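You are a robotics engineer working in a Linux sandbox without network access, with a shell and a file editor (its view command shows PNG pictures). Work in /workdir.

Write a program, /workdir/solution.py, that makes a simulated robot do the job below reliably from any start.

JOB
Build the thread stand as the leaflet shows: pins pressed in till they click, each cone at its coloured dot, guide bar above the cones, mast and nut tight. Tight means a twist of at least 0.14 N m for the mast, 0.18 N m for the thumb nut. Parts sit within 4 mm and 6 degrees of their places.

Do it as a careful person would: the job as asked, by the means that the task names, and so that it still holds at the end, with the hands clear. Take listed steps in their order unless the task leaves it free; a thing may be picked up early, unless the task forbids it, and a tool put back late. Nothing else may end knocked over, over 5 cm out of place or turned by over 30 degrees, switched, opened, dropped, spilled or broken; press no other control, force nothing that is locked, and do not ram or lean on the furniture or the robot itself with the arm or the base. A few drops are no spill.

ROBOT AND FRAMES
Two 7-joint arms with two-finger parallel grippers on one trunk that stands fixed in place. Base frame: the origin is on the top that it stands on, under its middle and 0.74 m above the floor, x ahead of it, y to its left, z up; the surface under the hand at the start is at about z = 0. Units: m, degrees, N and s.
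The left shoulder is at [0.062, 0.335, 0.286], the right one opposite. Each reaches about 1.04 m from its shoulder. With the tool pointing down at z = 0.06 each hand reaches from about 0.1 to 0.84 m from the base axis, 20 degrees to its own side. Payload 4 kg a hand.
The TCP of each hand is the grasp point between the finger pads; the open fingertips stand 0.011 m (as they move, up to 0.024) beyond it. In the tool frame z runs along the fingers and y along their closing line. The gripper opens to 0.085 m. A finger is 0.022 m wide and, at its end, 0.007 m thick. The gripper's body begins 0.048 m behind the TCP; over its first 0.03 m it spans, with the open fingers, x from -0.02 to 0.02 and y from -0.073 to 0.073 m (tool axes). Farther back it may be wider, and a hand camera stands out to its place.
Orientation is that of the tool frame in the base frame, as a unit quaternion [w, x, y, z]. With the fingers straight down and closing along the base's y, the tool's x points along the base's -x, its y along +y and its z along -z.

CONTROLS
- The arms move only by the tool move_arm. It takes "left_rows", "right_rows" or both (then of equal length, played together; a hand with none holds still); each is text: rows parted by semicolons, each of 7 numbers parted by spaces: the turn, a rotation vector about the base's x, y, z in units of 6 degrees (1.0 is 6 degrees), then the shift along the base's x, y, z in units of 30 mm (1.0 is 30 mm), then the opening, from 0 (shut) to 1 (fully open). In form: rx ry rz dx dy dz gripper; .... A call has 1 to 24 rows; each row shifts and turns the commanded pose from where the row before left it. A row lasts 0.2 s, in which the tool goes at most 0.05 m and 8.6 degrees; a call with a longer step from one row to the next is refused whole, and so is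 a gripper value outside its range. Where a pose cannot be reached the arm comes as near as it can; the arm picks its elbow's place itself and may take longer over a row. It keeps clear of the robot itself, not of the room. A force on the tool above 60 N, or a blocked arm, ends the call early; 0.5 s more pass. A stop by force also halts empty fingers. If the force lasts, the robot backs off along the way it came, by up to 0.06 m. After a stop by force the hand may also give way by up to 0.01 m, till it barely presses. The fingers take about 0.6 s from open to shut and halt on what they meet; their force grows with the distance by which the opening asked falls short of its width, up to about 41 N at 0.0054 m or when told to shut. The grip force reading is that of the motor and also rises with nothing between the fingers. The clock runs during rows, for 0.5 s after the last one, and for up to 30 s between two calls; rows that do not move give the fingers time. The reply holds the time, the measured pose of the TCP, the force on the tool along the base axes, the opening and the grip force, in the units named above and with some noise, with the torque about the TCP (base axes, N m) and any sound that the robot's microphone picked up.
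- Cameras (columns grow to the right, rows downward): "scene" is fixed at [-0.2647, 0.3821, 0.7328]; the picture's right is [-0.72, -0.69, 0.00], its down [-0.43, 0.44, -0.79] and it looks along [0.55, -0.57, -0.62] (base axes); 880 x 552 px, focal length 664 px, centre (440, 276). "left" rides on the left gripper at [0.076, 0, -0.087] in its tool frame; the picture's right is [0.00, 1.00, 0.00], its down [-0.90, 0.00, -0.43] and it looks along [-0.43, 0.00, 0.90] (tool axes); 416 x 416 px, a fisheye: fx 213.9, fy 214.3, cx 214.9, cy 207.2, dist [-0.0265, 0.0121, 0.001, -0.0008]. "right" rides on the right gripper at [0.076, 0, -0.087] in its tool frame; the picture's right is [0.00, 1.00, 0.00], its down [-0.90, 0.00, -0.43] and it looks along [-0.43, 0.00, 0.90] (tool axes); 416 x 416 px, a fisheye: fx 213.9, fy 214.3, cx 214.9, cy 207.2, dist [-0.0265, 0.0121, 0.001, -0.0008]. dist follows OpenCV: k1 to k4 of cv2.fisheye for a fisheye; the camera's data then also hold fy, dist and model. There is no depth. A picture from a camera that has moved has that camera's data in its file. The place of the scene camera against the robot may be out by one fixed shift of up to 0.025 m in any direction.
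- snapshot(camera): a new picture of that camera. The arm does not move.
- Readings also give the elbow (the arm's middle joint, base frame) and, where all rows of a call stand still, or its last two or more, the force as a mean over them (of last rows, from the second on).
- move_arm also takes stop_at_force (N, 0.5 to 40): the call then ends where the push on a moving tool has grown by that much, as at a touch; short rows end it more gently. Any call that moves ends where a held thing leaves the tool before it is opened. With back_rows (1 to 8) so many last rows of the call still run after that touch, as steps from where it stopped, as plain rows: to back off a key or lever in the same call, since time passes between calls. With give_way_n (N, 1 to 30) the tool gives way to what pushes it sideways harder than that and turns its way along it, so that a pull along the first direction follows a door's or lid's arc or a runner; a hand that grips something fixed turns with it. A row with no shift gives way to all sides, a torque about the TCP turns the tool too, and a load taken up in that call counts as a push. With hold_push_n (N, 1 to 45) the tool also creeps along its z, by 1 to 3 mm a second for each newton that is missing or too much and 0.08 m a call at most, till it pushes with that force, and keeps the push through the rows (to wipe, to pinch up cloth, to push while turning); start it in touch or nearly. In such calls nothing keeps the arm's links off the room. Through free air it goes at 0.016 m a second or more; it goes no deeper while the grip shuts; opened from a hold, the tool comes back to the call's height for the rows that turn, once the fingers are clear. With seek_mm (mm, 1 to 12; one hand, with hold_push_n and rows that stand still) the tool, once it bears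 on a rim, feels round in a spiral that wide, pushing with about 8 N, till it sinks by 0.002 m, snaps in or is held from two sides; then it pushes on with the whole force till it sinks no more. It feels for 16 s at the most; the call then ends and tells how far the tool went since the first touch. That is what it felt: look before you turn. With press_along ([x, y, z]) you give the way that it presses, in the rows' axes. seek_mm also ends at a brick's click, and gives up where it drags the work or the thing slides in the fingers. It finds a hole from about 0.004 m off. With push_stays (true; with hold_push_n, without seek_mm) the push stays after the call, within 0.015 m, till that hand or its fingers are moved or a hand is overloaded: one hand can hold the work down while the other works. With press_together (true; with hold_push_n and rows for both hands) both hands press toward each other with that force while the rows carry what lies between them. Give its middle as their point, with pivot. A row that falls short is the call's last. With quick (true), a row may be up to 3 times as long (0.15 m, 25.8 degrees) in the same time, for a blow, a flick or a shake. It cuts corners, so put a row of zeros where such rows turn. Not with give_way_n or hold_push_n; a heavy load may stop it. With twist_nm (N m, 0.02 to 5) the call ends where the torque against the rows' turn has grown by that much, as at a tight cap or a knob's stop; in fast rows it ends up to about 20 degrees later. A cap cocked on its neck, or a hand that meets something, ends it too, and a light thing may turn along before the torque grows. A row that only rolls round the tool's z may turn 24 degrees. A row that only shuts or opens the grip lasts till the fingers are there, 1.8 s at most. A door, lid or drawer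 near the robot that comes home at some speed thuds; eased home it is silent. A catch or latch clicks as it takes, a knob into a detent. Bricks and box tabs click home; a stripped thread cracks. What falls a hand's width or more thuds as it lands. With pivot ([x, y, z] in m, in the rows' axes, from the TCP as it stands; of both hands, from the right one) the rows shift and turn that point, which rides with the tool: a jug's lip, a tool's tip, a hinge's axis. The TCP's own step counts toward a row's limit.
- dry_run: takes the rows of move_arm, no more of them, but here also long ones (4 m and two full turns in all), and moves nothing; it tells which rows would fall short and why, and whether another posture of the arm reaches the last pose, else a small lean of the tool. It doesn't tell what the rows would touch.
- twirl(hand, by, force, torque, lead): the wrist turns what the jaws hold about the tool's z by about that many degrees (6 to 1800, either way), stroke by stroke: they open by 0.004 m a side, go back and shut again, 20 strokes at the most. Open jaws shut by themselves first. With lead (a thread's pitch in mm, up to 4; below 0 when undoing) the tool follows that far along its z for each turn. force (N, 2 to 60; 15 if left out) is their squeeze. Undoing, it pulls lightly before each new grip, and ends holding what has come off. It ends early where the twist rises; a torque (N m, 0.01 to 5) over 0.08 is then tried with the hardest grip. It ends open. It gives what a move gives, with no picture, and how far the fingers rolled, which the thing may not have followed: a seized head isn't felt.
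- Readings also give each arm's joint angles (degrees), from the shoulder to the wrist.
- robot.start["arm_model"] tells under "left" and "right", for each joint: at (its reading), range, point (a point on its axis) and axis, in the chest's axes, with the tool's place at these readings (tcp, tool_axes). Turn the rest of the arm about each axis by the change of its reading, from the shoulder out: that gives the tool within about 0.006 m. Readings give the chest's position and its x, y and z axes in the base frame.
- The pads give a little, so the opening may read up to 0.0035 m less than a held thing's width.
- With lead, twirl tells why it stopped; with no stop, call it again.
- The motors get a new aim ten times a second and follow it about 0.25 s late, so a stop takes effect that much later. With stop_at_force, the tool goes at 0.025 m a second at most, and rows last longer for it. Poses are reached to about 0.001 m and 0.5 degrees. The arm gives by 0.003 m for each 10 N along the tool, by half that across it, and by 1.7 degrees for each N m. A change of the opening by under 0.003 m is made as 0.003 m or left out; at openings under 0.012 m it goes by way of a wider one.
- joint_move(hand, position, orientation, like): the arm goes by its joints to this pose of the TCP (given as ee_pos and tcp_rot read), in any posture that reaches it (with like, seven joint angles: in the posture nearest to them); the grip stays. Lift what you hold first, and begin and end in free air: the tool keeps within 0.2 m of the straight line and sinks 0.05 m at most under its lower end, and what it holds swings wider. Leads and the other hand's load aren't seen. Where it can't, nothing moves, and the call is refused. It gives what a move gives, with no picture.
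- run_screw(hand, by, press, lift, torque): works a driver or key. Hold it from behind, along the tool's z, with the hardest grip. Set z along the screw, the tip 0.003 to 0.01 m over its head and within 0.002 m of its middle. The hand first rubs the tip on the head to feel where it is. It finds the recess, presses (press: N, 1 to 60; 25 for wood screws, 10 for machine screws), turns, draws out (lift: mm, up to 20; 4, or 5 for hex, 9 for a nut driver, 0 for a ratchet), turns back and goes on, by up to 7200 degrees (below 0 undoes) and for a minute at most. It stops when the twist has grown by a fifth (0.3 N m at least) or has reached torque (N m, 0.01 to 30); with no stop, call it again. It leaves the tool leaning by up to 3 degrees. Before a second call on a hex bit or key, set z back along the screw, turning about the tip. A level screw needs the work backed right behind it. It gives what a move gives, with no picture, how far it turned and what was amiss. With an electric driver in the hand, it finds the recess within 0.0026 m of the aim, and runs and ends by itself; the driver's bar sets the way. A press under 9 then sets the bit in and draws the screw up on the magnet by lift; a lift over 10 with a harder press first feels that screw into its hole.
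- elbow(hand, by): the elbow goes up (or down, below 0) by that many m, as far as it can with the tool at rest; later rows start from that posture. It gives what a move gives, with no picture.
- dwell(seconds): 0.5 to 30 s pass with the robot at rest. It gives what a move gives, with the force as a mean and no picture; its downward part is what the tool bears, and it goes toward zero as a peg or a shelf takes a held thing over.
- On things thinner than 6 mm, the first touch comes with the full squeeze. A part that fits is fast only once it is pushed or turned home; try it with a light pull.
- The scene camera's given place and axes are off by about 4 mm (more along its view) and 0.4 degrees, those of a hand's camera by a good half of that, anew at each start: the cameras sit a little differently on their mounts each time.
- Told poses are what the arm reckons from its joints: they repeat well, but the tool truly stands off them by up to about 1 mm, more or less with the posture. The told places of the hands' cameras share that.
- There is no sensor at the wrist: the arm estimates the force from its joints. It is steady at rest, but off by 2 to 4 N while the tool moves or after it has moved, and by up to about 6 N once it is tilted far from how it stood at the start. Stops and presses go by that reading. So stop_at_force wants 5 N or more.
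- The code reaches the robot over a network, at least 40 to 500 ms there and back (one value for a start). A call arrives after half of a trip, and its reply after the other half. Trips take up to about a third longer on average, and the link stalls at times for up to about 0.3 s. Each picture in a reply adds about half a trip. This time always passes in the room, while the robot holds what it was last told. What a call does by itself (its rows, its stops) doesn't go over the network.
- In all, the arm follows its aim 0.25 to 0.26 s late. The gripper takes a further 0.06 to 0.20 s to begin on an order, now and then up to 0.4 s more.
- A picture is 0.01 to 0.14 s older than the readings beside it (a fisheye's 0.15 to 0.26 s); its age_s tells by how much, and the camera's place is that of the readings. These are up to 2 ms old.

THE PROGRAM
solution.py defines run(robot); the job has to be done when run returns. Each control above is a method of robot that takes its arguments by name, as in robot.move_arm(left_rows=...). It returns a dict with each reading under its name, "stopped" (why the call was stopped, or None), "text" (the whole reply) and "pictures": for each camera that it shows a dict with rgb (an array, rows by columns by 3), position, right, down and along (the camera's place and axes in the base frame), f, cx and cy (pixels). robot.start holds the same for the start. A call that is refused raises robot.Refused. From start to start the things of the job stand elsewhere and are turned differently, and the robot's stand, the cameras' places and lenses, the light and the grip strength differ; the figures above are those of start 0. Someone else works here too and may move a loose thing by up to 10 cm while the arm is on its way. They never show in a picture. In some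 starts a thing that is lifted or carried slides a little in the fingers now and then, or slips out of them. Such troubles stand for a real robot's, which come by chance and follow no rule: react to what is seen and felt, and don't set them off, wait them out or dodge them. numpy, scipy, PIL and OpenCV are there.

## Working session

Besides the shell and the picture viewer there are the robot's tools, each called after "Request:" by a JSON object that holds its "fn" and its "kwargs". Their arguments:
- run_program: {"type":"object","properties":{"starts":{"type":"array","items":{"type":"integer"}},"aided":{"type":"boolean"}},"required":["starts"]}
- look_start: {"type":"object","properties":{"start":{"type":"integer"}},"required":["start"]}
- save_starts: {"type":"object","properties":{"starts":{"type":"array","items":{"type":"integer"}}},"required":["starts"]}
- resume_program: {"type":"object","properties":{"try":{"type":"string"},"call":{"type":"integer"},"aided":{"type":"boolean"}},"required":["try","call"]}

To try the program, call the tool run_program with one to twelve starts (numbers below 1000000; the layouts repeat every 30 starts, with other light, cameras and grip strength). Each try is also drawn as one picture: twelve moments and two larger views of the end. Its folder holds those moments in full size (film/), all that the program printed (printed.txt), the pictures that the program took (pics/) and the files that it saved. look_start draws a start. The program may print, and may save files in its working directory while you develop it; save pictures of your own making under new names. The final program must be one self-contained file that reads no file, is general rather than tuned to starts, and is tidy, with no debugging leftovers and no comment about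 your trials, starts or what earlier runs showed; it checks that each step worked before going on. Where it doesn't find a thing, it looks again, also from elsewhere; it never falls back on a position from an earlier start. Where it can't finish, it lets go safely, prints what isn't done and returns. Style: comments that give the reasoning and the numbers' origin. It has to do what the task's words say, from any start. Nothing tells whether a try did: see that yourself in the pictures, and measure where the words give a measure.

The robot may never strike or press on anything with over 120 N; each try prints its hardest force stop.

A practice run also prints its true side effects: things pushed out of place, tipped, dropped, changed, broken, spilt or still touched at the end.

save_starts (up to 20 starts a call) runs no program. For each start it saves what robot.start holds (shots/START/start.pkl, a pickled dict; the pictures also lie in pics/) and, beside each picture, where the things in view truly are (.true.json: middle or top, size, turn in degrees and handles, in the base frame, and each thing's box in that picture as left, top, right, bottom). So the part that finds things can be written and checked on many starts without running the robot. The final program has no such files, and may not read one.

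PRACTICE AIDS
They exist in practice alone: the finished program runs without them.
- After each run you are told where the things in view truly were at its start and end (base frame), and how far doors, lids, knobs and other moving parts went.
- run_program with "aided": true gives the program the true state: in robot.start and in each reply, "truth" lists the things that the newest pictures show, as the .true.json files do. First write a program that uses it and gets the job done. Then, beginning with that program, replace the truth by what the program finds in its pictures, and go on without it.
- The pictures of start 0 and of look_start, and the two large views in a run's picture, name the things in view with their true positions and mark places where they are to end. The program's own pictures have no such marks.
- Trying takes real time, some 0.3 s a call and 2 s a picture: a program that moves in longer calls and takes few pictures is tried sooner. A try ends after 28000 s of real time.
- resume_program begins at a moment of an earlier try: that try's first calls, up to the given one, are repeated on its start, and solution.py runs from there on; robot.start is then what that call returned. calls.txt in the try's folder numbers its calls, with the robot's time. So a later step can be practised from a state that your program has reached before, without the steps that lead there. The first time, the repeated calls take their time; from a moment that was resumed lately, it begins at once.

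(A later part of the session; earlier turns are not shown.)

View /workdir/v/a.png

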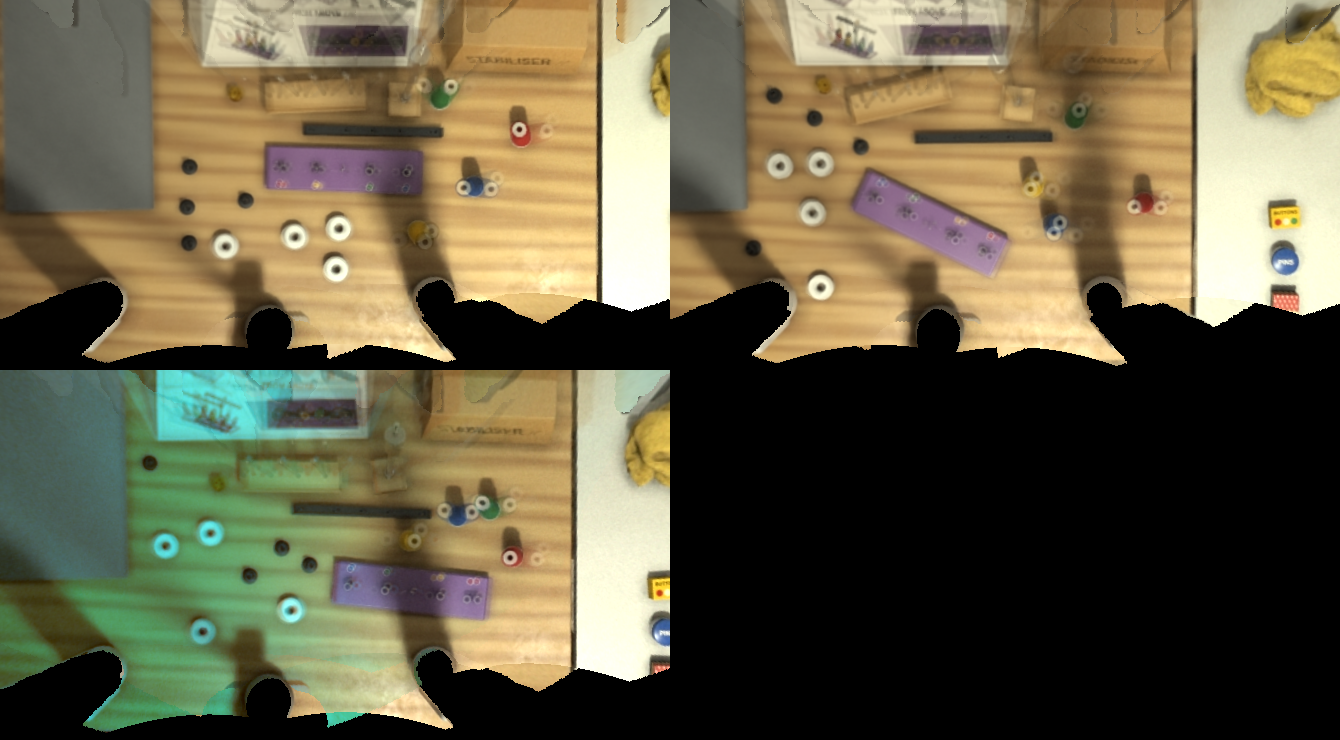

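```bash
cd /workdir; ls; wc -l src/*; cat src/a_head.py src/b_geom.py src/b2_parts.py
```

```text
__pycache__
cam0.py
core0.py
dv.py
lay.py
mont.py
pics
runs
shots
solution.py
src
start0
v
   20 src/a_head.py
   89 src/b2_parts.py
  198 src/b_geom.py
  130 src/c_view.py
  177 src/d2_find.py
  131 src/d_fit.py
  107 src/e_arm.py
   22 src/x_elbow.py
   52 src/x_survey.py
   30 src/z_dev.py
  956 total
"""Builds the thread stand in the leaflet's order: mast, pins, seats, cones, caps, bar, nut.

Everything is found with the two hand cameras, which are first calibrated on the base's dots.
Lengths are in metres, angles in degrees, forces in newtons.
"""
import itertools
from dataclasses import dataclass, field
from functools import cached_property

import cv2
import numpy as np
from scipy.optimize import least_squares
from scipy.spatial.transform import Rotation

UP = np.array([0.0, 0.0, 1.0])
HANDS = ('left', 'right')


class Trouble(Exception):
    """A step did not work; the caller looks again and retries, or gives up."""
# ---------------------------------------------------------------- geometry

def turn(axis, degrees):
    """Rotation matrices about 'x', 'y' or 'z' for an angle or an array of angles."""
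    angle = np.radians(np.asarray(degrees, float))
    i, j = {'x': (1, 2), 'y': (2, 0), 'z': (0, 1)}[axis]
    out = np.zeros(angle.shape + (3, 3)) + np.eye(3)
    out[..., i, i] = out[..., j, j] = np.cos(angle)
    out[..., j, i] = np.sin(angle)
    out[..., i, j] = -np.sin(angle)
    return out


def wrap(degrees, period=360.0):
    return (degrees + period / 2) % period - period / 2


def norm(vectors):
    return np.linalg.norm(vectors, axis=-1)


def unit(vectors):
    return vectors / np.maximum(norm(vectors), 1e-12)[..., None]


def frame_along(axis):
    """Some frame whose z is the given direction."""
    z = unit(np.asarray(axis, float))
    x = unit(np.cross([0, 1, 0] if abs(z[1]) < 0.9 else [1, 0, 0], z))
    return np.column_stack([x, np.cross(z, x), z])


def tool_frame(yaw, tilt=0.0):
    """Fingers down, camera toward -x; then leant by tilt (camera on top) and turned by yaw."""
    return turn('z', yaw) @ turn('y', tilt) @ np.diag([-1.0, 1.0, -1.0])


@dataclass
class Solid:
    """An obstacle: a box, or a cylinder about its frame's z."""
    centre: np.ndarray
    half: tuple
    frame: np.ndarray
    round: bool = False

    def distance(self, points):
        local = np.abs((points - self.centre) @ self.frame)
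        if self.round:
            over = np.stack([np.hypot(local[..., 0], local[..., 1]), local[..., 2]], -1)
        else:
            over = local
        over = over - self.half
        return norm(np.maximum(over, 0)) + np.minimum(over.max(-1), 0)


def box(centre, half, frame=np.eye(3)):
    return Solid(np.asarray(centre, float), tuple(half), frame)


def rod(start, end, radius):
    start, end = np.asarray(start, float), np.asarray(end, float)
    return Solid((start + end) / 2, (radius, norm(end - start) / 2), frame_along(end - start), True)


def clearance(centres, radii, solids):
    """Least gap between sets of balls (centres: ... x balls x 3) and the solids, up to 0.1 m."""
    gap = np.full(centres.shape[:-2], 0.1)
    low, high = centres.reshape(-1, 3).min(0), centres.reshape(-1, 3).max(0)
    for solid in solids:
        apart = norm(solid.centre - np.clip(solid.centre, low, high))
        if apart < norm(solid.half) + radii.max() + 0.1:
            gap = np.minimum(gap, (solid.distance(centres) - radii).min(-1))
    return gap


# ---------------------------------------------------------------- the robot's shape

# Link lengths and joint ranges as robot.start['arm_model'] gives them. The links' small sideways
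# offsets are left out, which costs up to 15 mm: good enough to choose postures and to keep the
# arm's links clear, while the hand's own clearance is always worked out from its exact pose.
SIDE = {'left': 1, 'right': -1}
UPPER_ARM, FOREARM, WRIST_TO_TCP = 0.4208, 0.3143, 0.3095
JOINT_LOW = np.array([-175, -126, -175, 2, -175, -117, -175.0])
JOINT_HIGH = np.array([175, 126, 175, 145, 175, 117, 175.0])
FULL_OPENING = 0.085
FINGER_HALF_WIDTH = 0.011


def shoulder(hand):
    return np.array([0.06, 0.33 * SIDE[hand], 0.2858])


def forward(hand, joints):
    """Elbow, wrist, TCP and tool frame for joint angles (... x 7)."""
    q = np.moveaxis(np.asarray(joints, float), -1, 0)
    side = SIDE[hand]
    frame = turn('z', -side * q[0]) @ turn('y', q[1])
    elbow = shoulder(hand) + UPPER_ARM * frame[..., 2]
    frame = frame @ turn('z', side * q[2]) @ turn('y', q[3])
    wrist = elbow + FOREARM * frame[..., 2]
    frame = frame @ turn('z', side * q[4]) @ turn('y', q[5]) @ turn('z', side * q[6] + 180)
    return elbow, wrist, wrist + WRIST_TO_TCP * frame[..., 2], frame


def split_zyz(frame, flip):
    """Angles a, b, c with frame = Rz(a) Ry(b) Rz(c); flip picks the solution with b < 0."""
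    first = np.degrees(np.arctan2(frame[..., 1, 2], frame[..., 0, 2]))
    bend = np.degrees(np.arccos(np.clip(frame[..., 2, 2], -1, 1)))
    last = np.degrees(np.arctan2(frame[..., 2, 1], -frame[..., 2, 0]))
    return wrap(first + 180 * flip), np.where(flip, -bend, bend), wrap(last + 180 * flip)


def inverse(hand, tcp, frame, swivel=0.0, flip=False):
    """Joint angles for TCP poses, with the elbow swung by swivel out of its highest place.

    Beyond reach the elbow comes out straight, which lies outside its range.
    """
    reach = tcp - WRIST_TO_TCP * frame[..., 2] - shoulder(hand)
    length = np.clip(norm(reach), 0.15, UPPER_ARM + FOREARM - 1e-5)[..., None]
    along = unit(reach)
    foot = (UPPER_ARM ** 2 - FOREARM ** 2 + length ** 2) / (2 * length)
    rise = unit(UP - along * along[..., 2:])
    swivel = np.radians(swivel)[..., None]
    rise = np.cos(swivel) * rise + np.sin(swivel) * np.cross(along, rise)
    upper = unit(along * foot + rise * np.sqrt(UPPER_ARM ** 2 - foot ** 2))
    fore = unit(along * length - upper * UPPER_ARM)
    hinge = unit(np.cross(upper, fore))
    first = np.stack([np.cross(hinge, upper), hinge, upper], -1)
    a1, q2, a3 = split_zyz(first, first[..., 2, 0] > 0)
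    q4 = np.degrees(np.arccos(np.clip((upper * fore).sum(-1), -1, 1)))
    rest = np.swapaxes(first @ turn('y', q4), -1, -2) @ frame @ turn('z', 180)
    a5, q6, a7 = split_zyz(rest, flip)
    side = SIDE[hand]
    return np.stack(np.broadcast_arrays(-side * a1, q2, side * a3, q4, side * a5, q6, side * a7), -1)


def joint_margin(joints):
    return np.minimum(joints - JOINT_LOW, JOINT_HIGH - joints).min(-1)


def fingertip(width):
    """How far the fingertips stand beyond the TCP: they swing on links 57 mm long."""
    return np.sqrt(0.05715 ** 2 - (width / 2 - 0.0052) ** 2) - 0.0323


def hand_balls(width, closing_to=None):
    """Balls (x, y, z, radius; tool frame) that cover the gripper, its cameras and the wrist.

    The outline is measured in pictures of the gripper, in mm.
    """
    y, z = 500 * width, 1000 * fingertip(width if closing_to is None else closing_to)
    finger = [(x, y + 3.5, z - 4, 4) for x in (-7.5, 0, 7.5)]
    finger += [(x, y + r - 1, z - back, r) for x in (-5, 5) for back, r in ((14, 6), (25, 7))]
    finger += [(0, y + 11, z - 37, 12), (0, y + 18, z - 51, 14)]
    finger += [(x, 30 + 0.5 * y, -57, 15) for x in (-5, 5)]
    finger += [(x, 44 + 0.3 * y, -80, 16) for x in (-5, 5)]
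    finger += [(0, 13, -68, 21), (-41, 7, -101, 16), (-41, 7, -114, 16), (55, 28, -153, 24)]
    balls = finger + [(x, -side, back, r) for x, side, back, r in finger]
    balls += [(0, 0, -112, 38), (0, 0, -135, 39), (82, 0, -100, 21), (52, 0, -115, 14)]
    balls += [(55, 0, -153, 24)] + [(0, 0, -back, 46) for back in (170, 205, 240, 275)]
    return np.array(balls) / 1000


def placed(balls, tcp, frame):
    """Centres of tool-frame balls at the given poses."""
    return tcp[..., None, :] + balls[:, :3] @ np.swapaxes(frame, -1, -2)


def link_balls(hand, joints):
    """Balls along the forearm and the outer half of the upper arm; 60 mm covers the housings."""
    elbow, wrist = (point[..., None, :] for point in forward(hand, joints)[:2])
    upper = shoulder(hand) + np.linspace(0.45, 1, 5)[:, None] * (elbow - shoulder(hand))
    fore = elbow + np.linspace(0.2, 1, 5)[:, None] * (wrist - elbow)
    return np.concatenate([upper, fore], -2), np.full(10, 0.06)


def arm_solids(hand, joints):
    """An arm as an obstacle for the other one."""
    elbow, wrist, tcp, _ = forward(hand, joints)
    return [rod(shoulder(hand), elbow, 0.07), rod(elbow, wrist, 0.07), rod(wrist, tcp, 0.1)]


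def trunk_solids():
    """The two arms' pedestals and the camera post between them, as the pictures show them."""
    solids = [rod([0, 0, 0], [0, 0, 0.08], 0.052), rod([0, 0, 0], [0, 0, 0.15], 0.035),
              box([-0.01, 0, 0.14], (0.085, 0.03, 0.018)),
              rod([0.01, 0, 0.15], [-0.25, 0, 0.9], 0.03)]
    for hand in HANDS:
        x, y, z = shoulder(hand)
        solids += [rod([x, y, 0], [x, y, z], 0.05), box([x - 0.05, y, 0.04], (0.03, 0.04, 0.04)),
                   rod([x, y, z - 0.05], [x, y, z + 0.06], 0.072)]
    return solids


def trunk_balls():
    """The same, roughly, as balls: for what they hide from a camera."""
    balls = [(0, 0, 0.03, 0.05), (0, 0, 0.08, 0.04)] + [(x, 0, 0.14, 0.028) for x in (-0.06, -0.02, 0.02, 0.05)]
    return balls + [(*shoulder(hand)[:2], z, 0.046) for hand in HANDS for z in np.arange(0.03, 0.32, 0.04)]
# ---------------------------------------------------------------- the kit
# All sizes were measured in the hand cameras' pictures or felt with the fingers.

BASE_HALF = (0.155, 0.0425)
BASE_TOP = 0.016
SOCKETS = (-0.122, -0.052, 0.052, 0.122)      # along the base
SOCKET_TOP = 0.027
DOT_SIDE = -0.032                             # each socket's dot lies this far across the base
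PIN_SPACING = 0.05                            # in the block that the pins come in
PIN_FOOT, MAST_FOOT = 0.005, 0.012            # heights at which they stand in their holders
LEAFLET_HALF = 0.18
CONE_COLOURS = ('red', 'yellow', 'green', 'blue')


@dataclass(frozen=True)
class Kind:
    name: str
    body: tuple      # stacked cylinders: (radius, lower end, upper end) from the part's foot
    rims: tuple      # circles that show as edges: (radius, height)
    width: float     # where it is gripped
    low: float       # the fingertips stay this far above its foot
    mid: float       # the height on its axis that lies on the pads' middle line
    tilts: tuple     # leans of the tool with which it can be fitted, the best first
    entry: float     # height of its foot above the table where it meets its pin, stud or socket
    rest: float      # and where it comes to bear, before any pressing or screwing

    @property
    def height(self):
        return self.body[-1][2]


LEANS = (0, 12, -12, 24, -24, 36)
MAST = Kind('mast', ((0.009, 0, 0.004), (0.006, 0.004, 0.116), (0.0125, 0.116, 0.15), (0.003, 0.15, 0.172)),
            ((0.0125, 0.15), (0.009, 0.004)), 0.025, 0.128, 0.14, (0,), 0.030, 0.020)
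PIN = Kind('pin', ((0.004, 0, 0.096),), ((0.0037, 0.0955),), 0.008, 0.066, 0.083, LEANS, SOCKET_TOP, 0.021)
# A seat goes 96 mm down its pin, which passes the palm only if the tool leans by 27 degrees or more.
SEAT = Kind('seat', ((0.024, 0, 0.013),), ((0.0235, 0.013), (0.009, 0.013)),
            0.048, 0.003, 0.016, (35, 30, 42), 0.112, BASE_TOP)
CONE = Kind('cone', ((0.021, 0, 0.021), (0.019, 0.021, 0.042), (0.017, 0.042, 0.055), (0.013, 0.055, 0.062)),
            ((0.013, 0.062), (0.0047, 0.062)), 0.038, 0.03, 0.046, LEANS, 0.112, 0.029)
CAP = Kind('cap', ((0.016, 0, 0.005), (0.0085, 0.005, 0.016)), ((0.016, 0.003), (0.0085, 0.016), (0.0043, 0.016)),
           0.017, 0.0065, 0.016, LEANS, 0.112, 0.091)
BAR = Kind('bar', ((0.009, 0, 0.012),), ((0.0035, 0.012),), 0.018, 0.003, 0.014, (0, 12, 24), 0.188, 0.166)
NUT = Kind('nut', ((0.0135, 0, 0.016),), ((0.0135, 0.016), (0.003, 0.016)),
           0.027, 0.004, 0.014, (0,), 0.188, 0.184)
BAR_HALF = (0.138, 0.009, 0.006)


@dataclass(eq=False)
class Part:
    kind: Kind
    foot: np.ndarray
    frame: np.ndarray = field(default_factory=lambda: np.eye(3))
    colour: str = ''

    def at(self, point):
        return self.foot + self.frame @ point

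    @property
    def yaw(self):
        return np.degrees(np.arctan2(self.frame[1, 0], self.frame[0, 0]))

    def solids(self):
        if self.kind is BAR:
            return [box(self.at(UP * BAR_HALF[2]), BAR_HALF, self.frame)]
        return [rod(self.at(UP * low), self.at(UP * high), radius) for radius, low, high in self.kind.body]

    def balls(self):
        """Balls (x, y, z, radius) that fill out the part."""
        if self.kind is BAR:
            balls = [(x, 0, 0.006, 0.01) for x in np.linspace(-0.13, 0.13, 15)]
        else:
            balls = [(0, 0, z, radius) for radius, low, high in self.kind.body
                     for z in np.linspace(low, high, int((high - low) / 0.015) + 3)[1:-1]]
        return np.array([[*self.at(ball[:3]), ball[3]] for ball in balls])


@dataclass
class Base:
    middle: np.ndarray
    yaw: float

    def at(self, along, across=0.0, height=0.0):
        return self.middle + turn('z', self.yaw) @ [along, across, height]

    def solids(self):
        plate = box(self.at(0, 0, BASE_TOP / 2), (*BASE_HALF, BASE_TOP / 2), turn('z', self.yaw))
        sockets = [rod(self.at(along), self.at(along, 0, SOCKET_TOP), 0.008) for along in SOCKETS]
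        return [plate, rod(self.at(0), self.at(0, 0, MAST.entry), 0.003)] + sockets
```

```bash
cd /workdir; cat src/c_view.py src/d_fit.py
```

```text
# ---------------------------------------------------------------- pictures

# Colours as log ratios to the table's wood, which takes out light and colour cast:
# (green, red over green, blue over green). Measured on the parts in the hand cameras' pictures.
COLOURS = {'wood': (0, 0, 0), 'white': (0.55, -0.21, 0.26), 'grey': (0, -0.18, 0.22),
           'black': (-0.9, -0.19, 0.22), 'purple': (-0.2, 0.04, 0.6), 'red': (-1.1, 0.8, -0.05),
           'yellow': (-0.3, 0.08, -0.9), 'green': (-0.6, -0.53, -0.3), 'blue': (-0.9, -0.37, 0.62)}
CAMERA_IN_TOOL = np.array([0.076, 0, -0.087])
LENS_CIRCLE = 228        # pixels from the centre; beyond it the fisheye's picture is black


def sample(image, pixels):
    """Interpolated values of an image at pixels of any shape."""
    flat = pixels.reshape(-1, 2).astype(np.float32)
    rows = np.resize(flat, (len(flat) // 1000 + 1, 1000, 2))    # remap wants a map under 32768 wide
    values = cv2.remap(image, rows, None, cv2.INTER_LINEAR)
    return values.reshape((-1,) + image.shape[2:])[:len(flat)].reshape(pixels.shape[:-1] + image.shape[2:])


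def table_grid(low, high, step):
    """Points at z = 0, in rows along x and columns along y."""
    x, y = np.meshgrid(np.arange(low[0], high[0], step), np.arange(low[1], high[1], step), indexing='ij')
    return np.stack([x, y, np.zeros_like(x)], -1)


class Camera:
    """What is learnt about a hand's camera: how it sits on its mount, and how it shows the wood."""

    def __init__(self):
        self.mount = np.zeros(6)
        self.wood = None

    def learn_wood(self, views):
        self.wood = np.median(np.concatenate([view.table_pixels() for view in views]), 0).astype(float)
        # Where a channel clips on the wood, its level follows from the gripper's neutral palm.
        palm = np.mean([view.rgb[375:405, 180:250] for view in views], (0, 1, 2))
        _, red, blue = COLOURS['black']
        from_palm = self.wood[1] * palm / palm[1] * np.exp([-red, 0, -blue])
        self.wood = np.where(self.wood > 245, np.maximum(from_palm, self.wood), self.wood)


class View:
    """One picture of a hand's fisheye camera, with the pose and opening of that hand."""

    def __init__(self, camera, picture, tcp, tool, width):
        self.camera, self.rgb = camera, picture['rgb']
        self.tcp, self.tool, self.width = tcp, tool, width
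        self.focal = np.array([picture['f'], picture['fy']])
        self.middle = np.array([picture['cx'], picture['cy']])
        self.dist = np.asarray(picture['dist'])
        self.told_place = np.asarray(picture['position'], float)
        axes = np.column_stack([picture['right'], picture['down'], picture['along']])
        self.told_axes = Rotation.from_matrix(axes).as_matrix()
        self.set_mount(camera.mount)

    def set_mount(self, mount):
        """Corrects the told camera pose by a shift and a rotation vector in the camera's axes."""
        self.place = self.told_place + self.told_axes @ mount[:3]
        self.axes = self.told_axes @ Rotation.from_rotvec(mount[3:]).as_matrix()

    def stretch(self, angle):
        square, k = angle * angle, self.dist
        return 1 + square * (k[0] + square * (k[1] + square * (k[2] + square * k[3])))

    def project(self, points):
        local = (points - self.place) @ self.axes
        off_axis = np.maximum(np.hypot(local[..., 0], local[..., 1]), 1e-9)
        angle = np.minimum(np.arctan2(off_axis, local[..., 2]), 1.5)
        scale = angle * self.stretch(angle) / off_axis
        return local[..., :2] * scale[..., None] * self.focal + self.middle

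    def ray(self, pixels):
        flat = (np.asarray(pixels, float) - self.middle) / self.focal
        angle = radius = np.maximum(norm(flat), 1e-9)
        for _ in range(4):
            angle = radius / self.stretch(angle)
        sideways = flat * (np.sin(angle) / radius)[..., None]
        return np.concatenate([sideways, np.cos(angle)[..., None]], -1) @ self.axes.T

    @cached_property
    def free_depth(self):
        """For each pixel, how far its ray goes before it meets the robot; 0 outside the lens."""
        pixels = np.dstack(np.meshgrid(np.arange(self.rgb.shape[1]), np.arange(self.rgb.shape[0])))
        rays = self.ray(pixels)
        balls = hand_balls(self.width)
        balls = balls[balls[:, 2] > -0.09]
        balls[:, :3] = placed(balls, self.tcp, self.tool)
        depth = np.full(pixels.shape[:2], 9.0, np.float32)
        for *centre, radius in [*balls, *trunk_balls()]:
            centre = centre - self.place
            along = rays @ centre
            chord = (radius + 0.0015) ** 2 - (centre @ centre - along ** 2)
            hit = (chord > 0) & (along > 0)
            depth[hit] = np.minimum(depth[hit], along[hit] - np.sqrt(chord[hit]))
        depth[norm(pixels - self.middle) > LENS_CIRCLE] = 0
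        depth[:3] = depth[-3:] = depth[:, :3] = depth[:, -3:] = 0
        return depth

    def shows(self, points):
        return sample(self.free_depth, self.project(points)) > norm(points - self.place)

    def table_pixels(self):
        """Pixels of the table in front of the robot, most of which are bare wood."""
        points = table_grid((0.08, -0.45), (0.45, 0.25), 0.01)
        return sample(self.rgb, self.project(points[self.shows(points)]))

    @cached_property
    def colours(self):
        """For each name in COLOURS, how likely each pixel has that colour."""
        image = cv2.GaussianBlur(self.rgb.astype(np.float32), (0, 0), 0.7) + 1
        logs, grain = np.log(image), (1.5 / image[..., ::2]) ** 2
        costs = []
        for name, (light, red, blue) in COLOURS.items():
            plain = np.float32(np.log(self.camera.wood + 1) + light + [red, 0, blue])
            brighter = logs[..., 1] - plain[1]
            brighter[(image[..., 1] > 250) & (brighter < 0)] = 0
            # Shadow darkens a pixel but keeps its tint, as far as no channel is clipped.
            error = logs - np.minimum(plain + brighter[..., None], np.float32(np.log(256)))
            shadow = {'wood': 0.6, 'white': 0.25, 'grey': 0.25}.get(name, 0.45)
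            variance = np.float32(0.07 + 0.2 * np.hypot(red, blue)) ** 2 + grain
            tint = (error[..., ::2] - error[..., 1:2]) ** 2 / variance + np.log(variance)
            costs.append((brighter / np.where(brighter > 0, 0.25, shadow)) ** 2 + tint.sum(-1))
        odds = np.exp((np.min(costs, 0) - costs) / 2)
        return dict(zip(COLOURS, (odds / odds.sum(0)).astype(np.float32)))

    @cached_property
    def slopes(self):
        """Each channel's gradient along the columns and the rows, in units of the wood's brightness."""
        image = cv2.GaussianBlur(self.rgb / self.camera.wood, (0, 0), 0.8).astype(np.float32)
        return [cv2.Sobel(image, -1, *order, ksize=1, scale=0.5) for order in ((1, 0), (0, 1))]
# ---------------------------------------------------------------- fitting edges

EDGE_POINTS = 8          # points to an edge


def circle_edges(radius, centre, arcs=4):
    """A level circle as arcs; an edge is an array of points x (place, direction) x 3."""
    angle = (np.arange(arcs * EDGE_POINTS) + 0.5) * 2 * np.pi / (arcs * EDGE_POINTS)
    cos, sin, zero = np.cos(angle), np.sin(angle), 0 * angle
    places = centre + radius * np.column_stack([cos, sin, zero])
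    return np.stack([places, np.column_stack([-sin, cos, zero])], 1).reshape(arcs, EDGE_POINTS, 2, 3)


def line_edges(start, end, pieces=1):
    start, end = np.asarray(start, float), np.asarray(end, float)
    share = (np.arange(pieces * EDGE_POINTS)[:, None] + 0.5) / (pieces * EDGE_POINTS)
    places = start + share * (end - start)
    return np.stack([places, unit(end - start) + 0 * places], 1).reshape(pieces, EDGE_POINTS, 2, 3)


def moved_edges(edges, origin, frame):
    edges = edges @ frame.T
    edges[:, :, 0] += origin
    return edges


def edge_scorer(view, edges, hidden=False):
    """A function that rates how well the picture has these edges at other places.

    An edge counts by the mean colour step across it, whatever its sign. The square root keeps one
    strong edge from outweighing the rest. It takes the edges' points as (trials x edges x points x 3).
    """
    points, directions = edges[:, :, 0], edges[:, :, 1]
    along = unit(view.project(points + 1e-4 * directions) - view.project(points))
    weight = (view.shows(points) & ~hidden) / EDGE_POINTS
    across = [(along[..., 1] * weight)[..., None], (-along[..., 0] * weight)[..., None]]

    def score(trials):
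        pixels = view.project(trials)
        step = sum(sample(slope, pixels) * normal for slope, normal in zip(view.slopes, across))
        return np.sqrt(norm(step.sum(-2)) * weight.sum(-1)).sum(-1) / max(weight.sum(), 1)
    return score


def climb(score, spans, steps):
    """The best offsets within +-spans on a grid of these steps, refined to a ninth of a step."""
    spans, steps = np.asarray(spans, float), np.asarray(steps, float)
    best = np.zeros(len(spans))
    for _ in range(3):
        axes = [np.arange(-count, count + 1) * step for count, step in zip(np.round(spans / steps), steps)]
        trials = best + np.stack(np.meshgrid(*axes), -1).reshape(-1, len(spans))
        scores = np.concatenate([score(part) for part in np.array_split(trials, len(trials) // 500 + 1)])
        best = trials[scores.argmax()]
        spans, steps = np.where(spans > 0, steps * 2 / 3, 0), steps / 3
    return best, scores.max()


def fit_shift(views, edges, span):
    """The level shift that best lays these edges onto the pictures, and its score."""
    scorers = [edge_scorer(view, edges) for view in views]
    step = min(norm(edges[0, 0, 0] - view.place) / view.focal[0] for view in views)

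    def score(shifts):
        trials = edges[:, :, 0] + np.pad(shifts, ((0, 0), (0, 1)))[:, None, None]
        return np.mean([scorer(trials) for scorer in scorers], 0)
    shift, best = climb(score, [span] * 2, [step] * 2)
    return np.append(shift, 0), best


# ---------------------------------------------------------------- calibrating a camera

def ring_edges(view, centre, half_width):
    """Both sides of a bright ring of 6.2 mm radius; blur keeps them at least 1.2 pixels from its middle."""
    half_width = max(half_width, 1.2 * norm(centre - view.place) / view.focal[0])
    return np.concatenate([circle_edges(0.0062 + side * half_width, centre, 2) for side in (-1, 1)])


def dot_edges(view, centre):
    return ring_edges(view, centre, 0.0009)


def socket_edges(view, centre):
    return ring_edges(view, centre, 0.002)


def calibrate(camera, stations, base):
    """Finds the camera's mount from the base's dots and sockets; returns the base as it then sees it.

    A station is a list of views that differ only by the last joint's roll, so they share the
    arm's own small error of up to 1 mm, which is solved for alongside.
    """
    marks = [(dot_edges, (along, DOT_SIDE, BASE_TOP)) for along in SOCKETS]
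    marks += [(socket_edges, (along, 0, SOCKET_TOP)) for along in SOCKETS]
    sightings = []
    for number, views in enumerate(stations):
        for view in views:
            seen = [(edges(view, base.at(*mark)), mark) for edges, mark in marks]
            seen = [(edges, mark) for edges, mark in seen if view.shows(edges[:, :, 0]).all()
                    and norm(base.at(*mark) - view.place) < 0.45]
            if len(seen) < 3:
                continue
            # The whole pattern is laid on first, so that no mark is taken for its neighbour.
            common, _ = fit_shift([view], np.concatenate([edges for edges, _ in seen]), 0.012)
            for edges, mark in seen:
                shift, score = fit_shift([view], moved_edges(edges, common, np.eye(3)), 0.003)
                if score > 0.25:
                    sightings.append((number, view, mark, view.project(base.at(*mark) + common + shift)))
    if len(sightings) < 20:
        raise Trouble("too few of the base's marks are in view to calibrate the camera")

    def residuals(unknowns):
        mount, errors = unknowns[:6], unknowns[9:].reshape(-1, 6)
        trial = Base(np.append(unknowns[6:8], 0), unknowns[8])
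        for view in itertools.chain(*stations):
            view.set_mount(mount)
        misses = []
        for number, view, mark, pixel in sightings:
            point = trial.at(*mark)
            point = point + errors[number, :3] + np.cross(errors[number, 3:], point - view.tcp)
            misses.append((view.project(point) - pixel) / 0.2)
        # The priors are the errors' stated sizes: 2.5 mm and 0.3 degrees for the mount.
        priors = [mount / np.repeat([0.0025, 0.005], 3), (errors / np.repeat([5e-4, 1e-3], 3)).ravel()]
        return np.concatenate(misses + priors)
    start = np.r_[camera.mount, base.middle[:2], base.yaw, np.zeros(6 * len(stations))]
    fit = least_squares(residuals, start, loss='soft_l1', x_scale='jac', ftol=1e-4)
    misses = norm(residuals(fit.x)[:2 * len(sightings)].reshape(-1, 2)) * 0.2
    dbg('calib', len(sightings), 'miss', np.percentile(misses, [50, 90, 100]).round(2), 'mount', (fit.x[:3] * 1000).round(2), np.degrees(fit.x[3:6]).round(2), 'base', fit.x[6:9], 'err', (fit.x[9:].reshape(-1, 6)[:2] * 1000).round(1).tolist())  # dev
    if np.median(misses) > 0.7:
        raise Trouble('the views of the base do not agree with each other')
    camera.mount = fit.x[:6]
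    return Base(np.append(fit.x[6:8], 0), fit.x[8])
```

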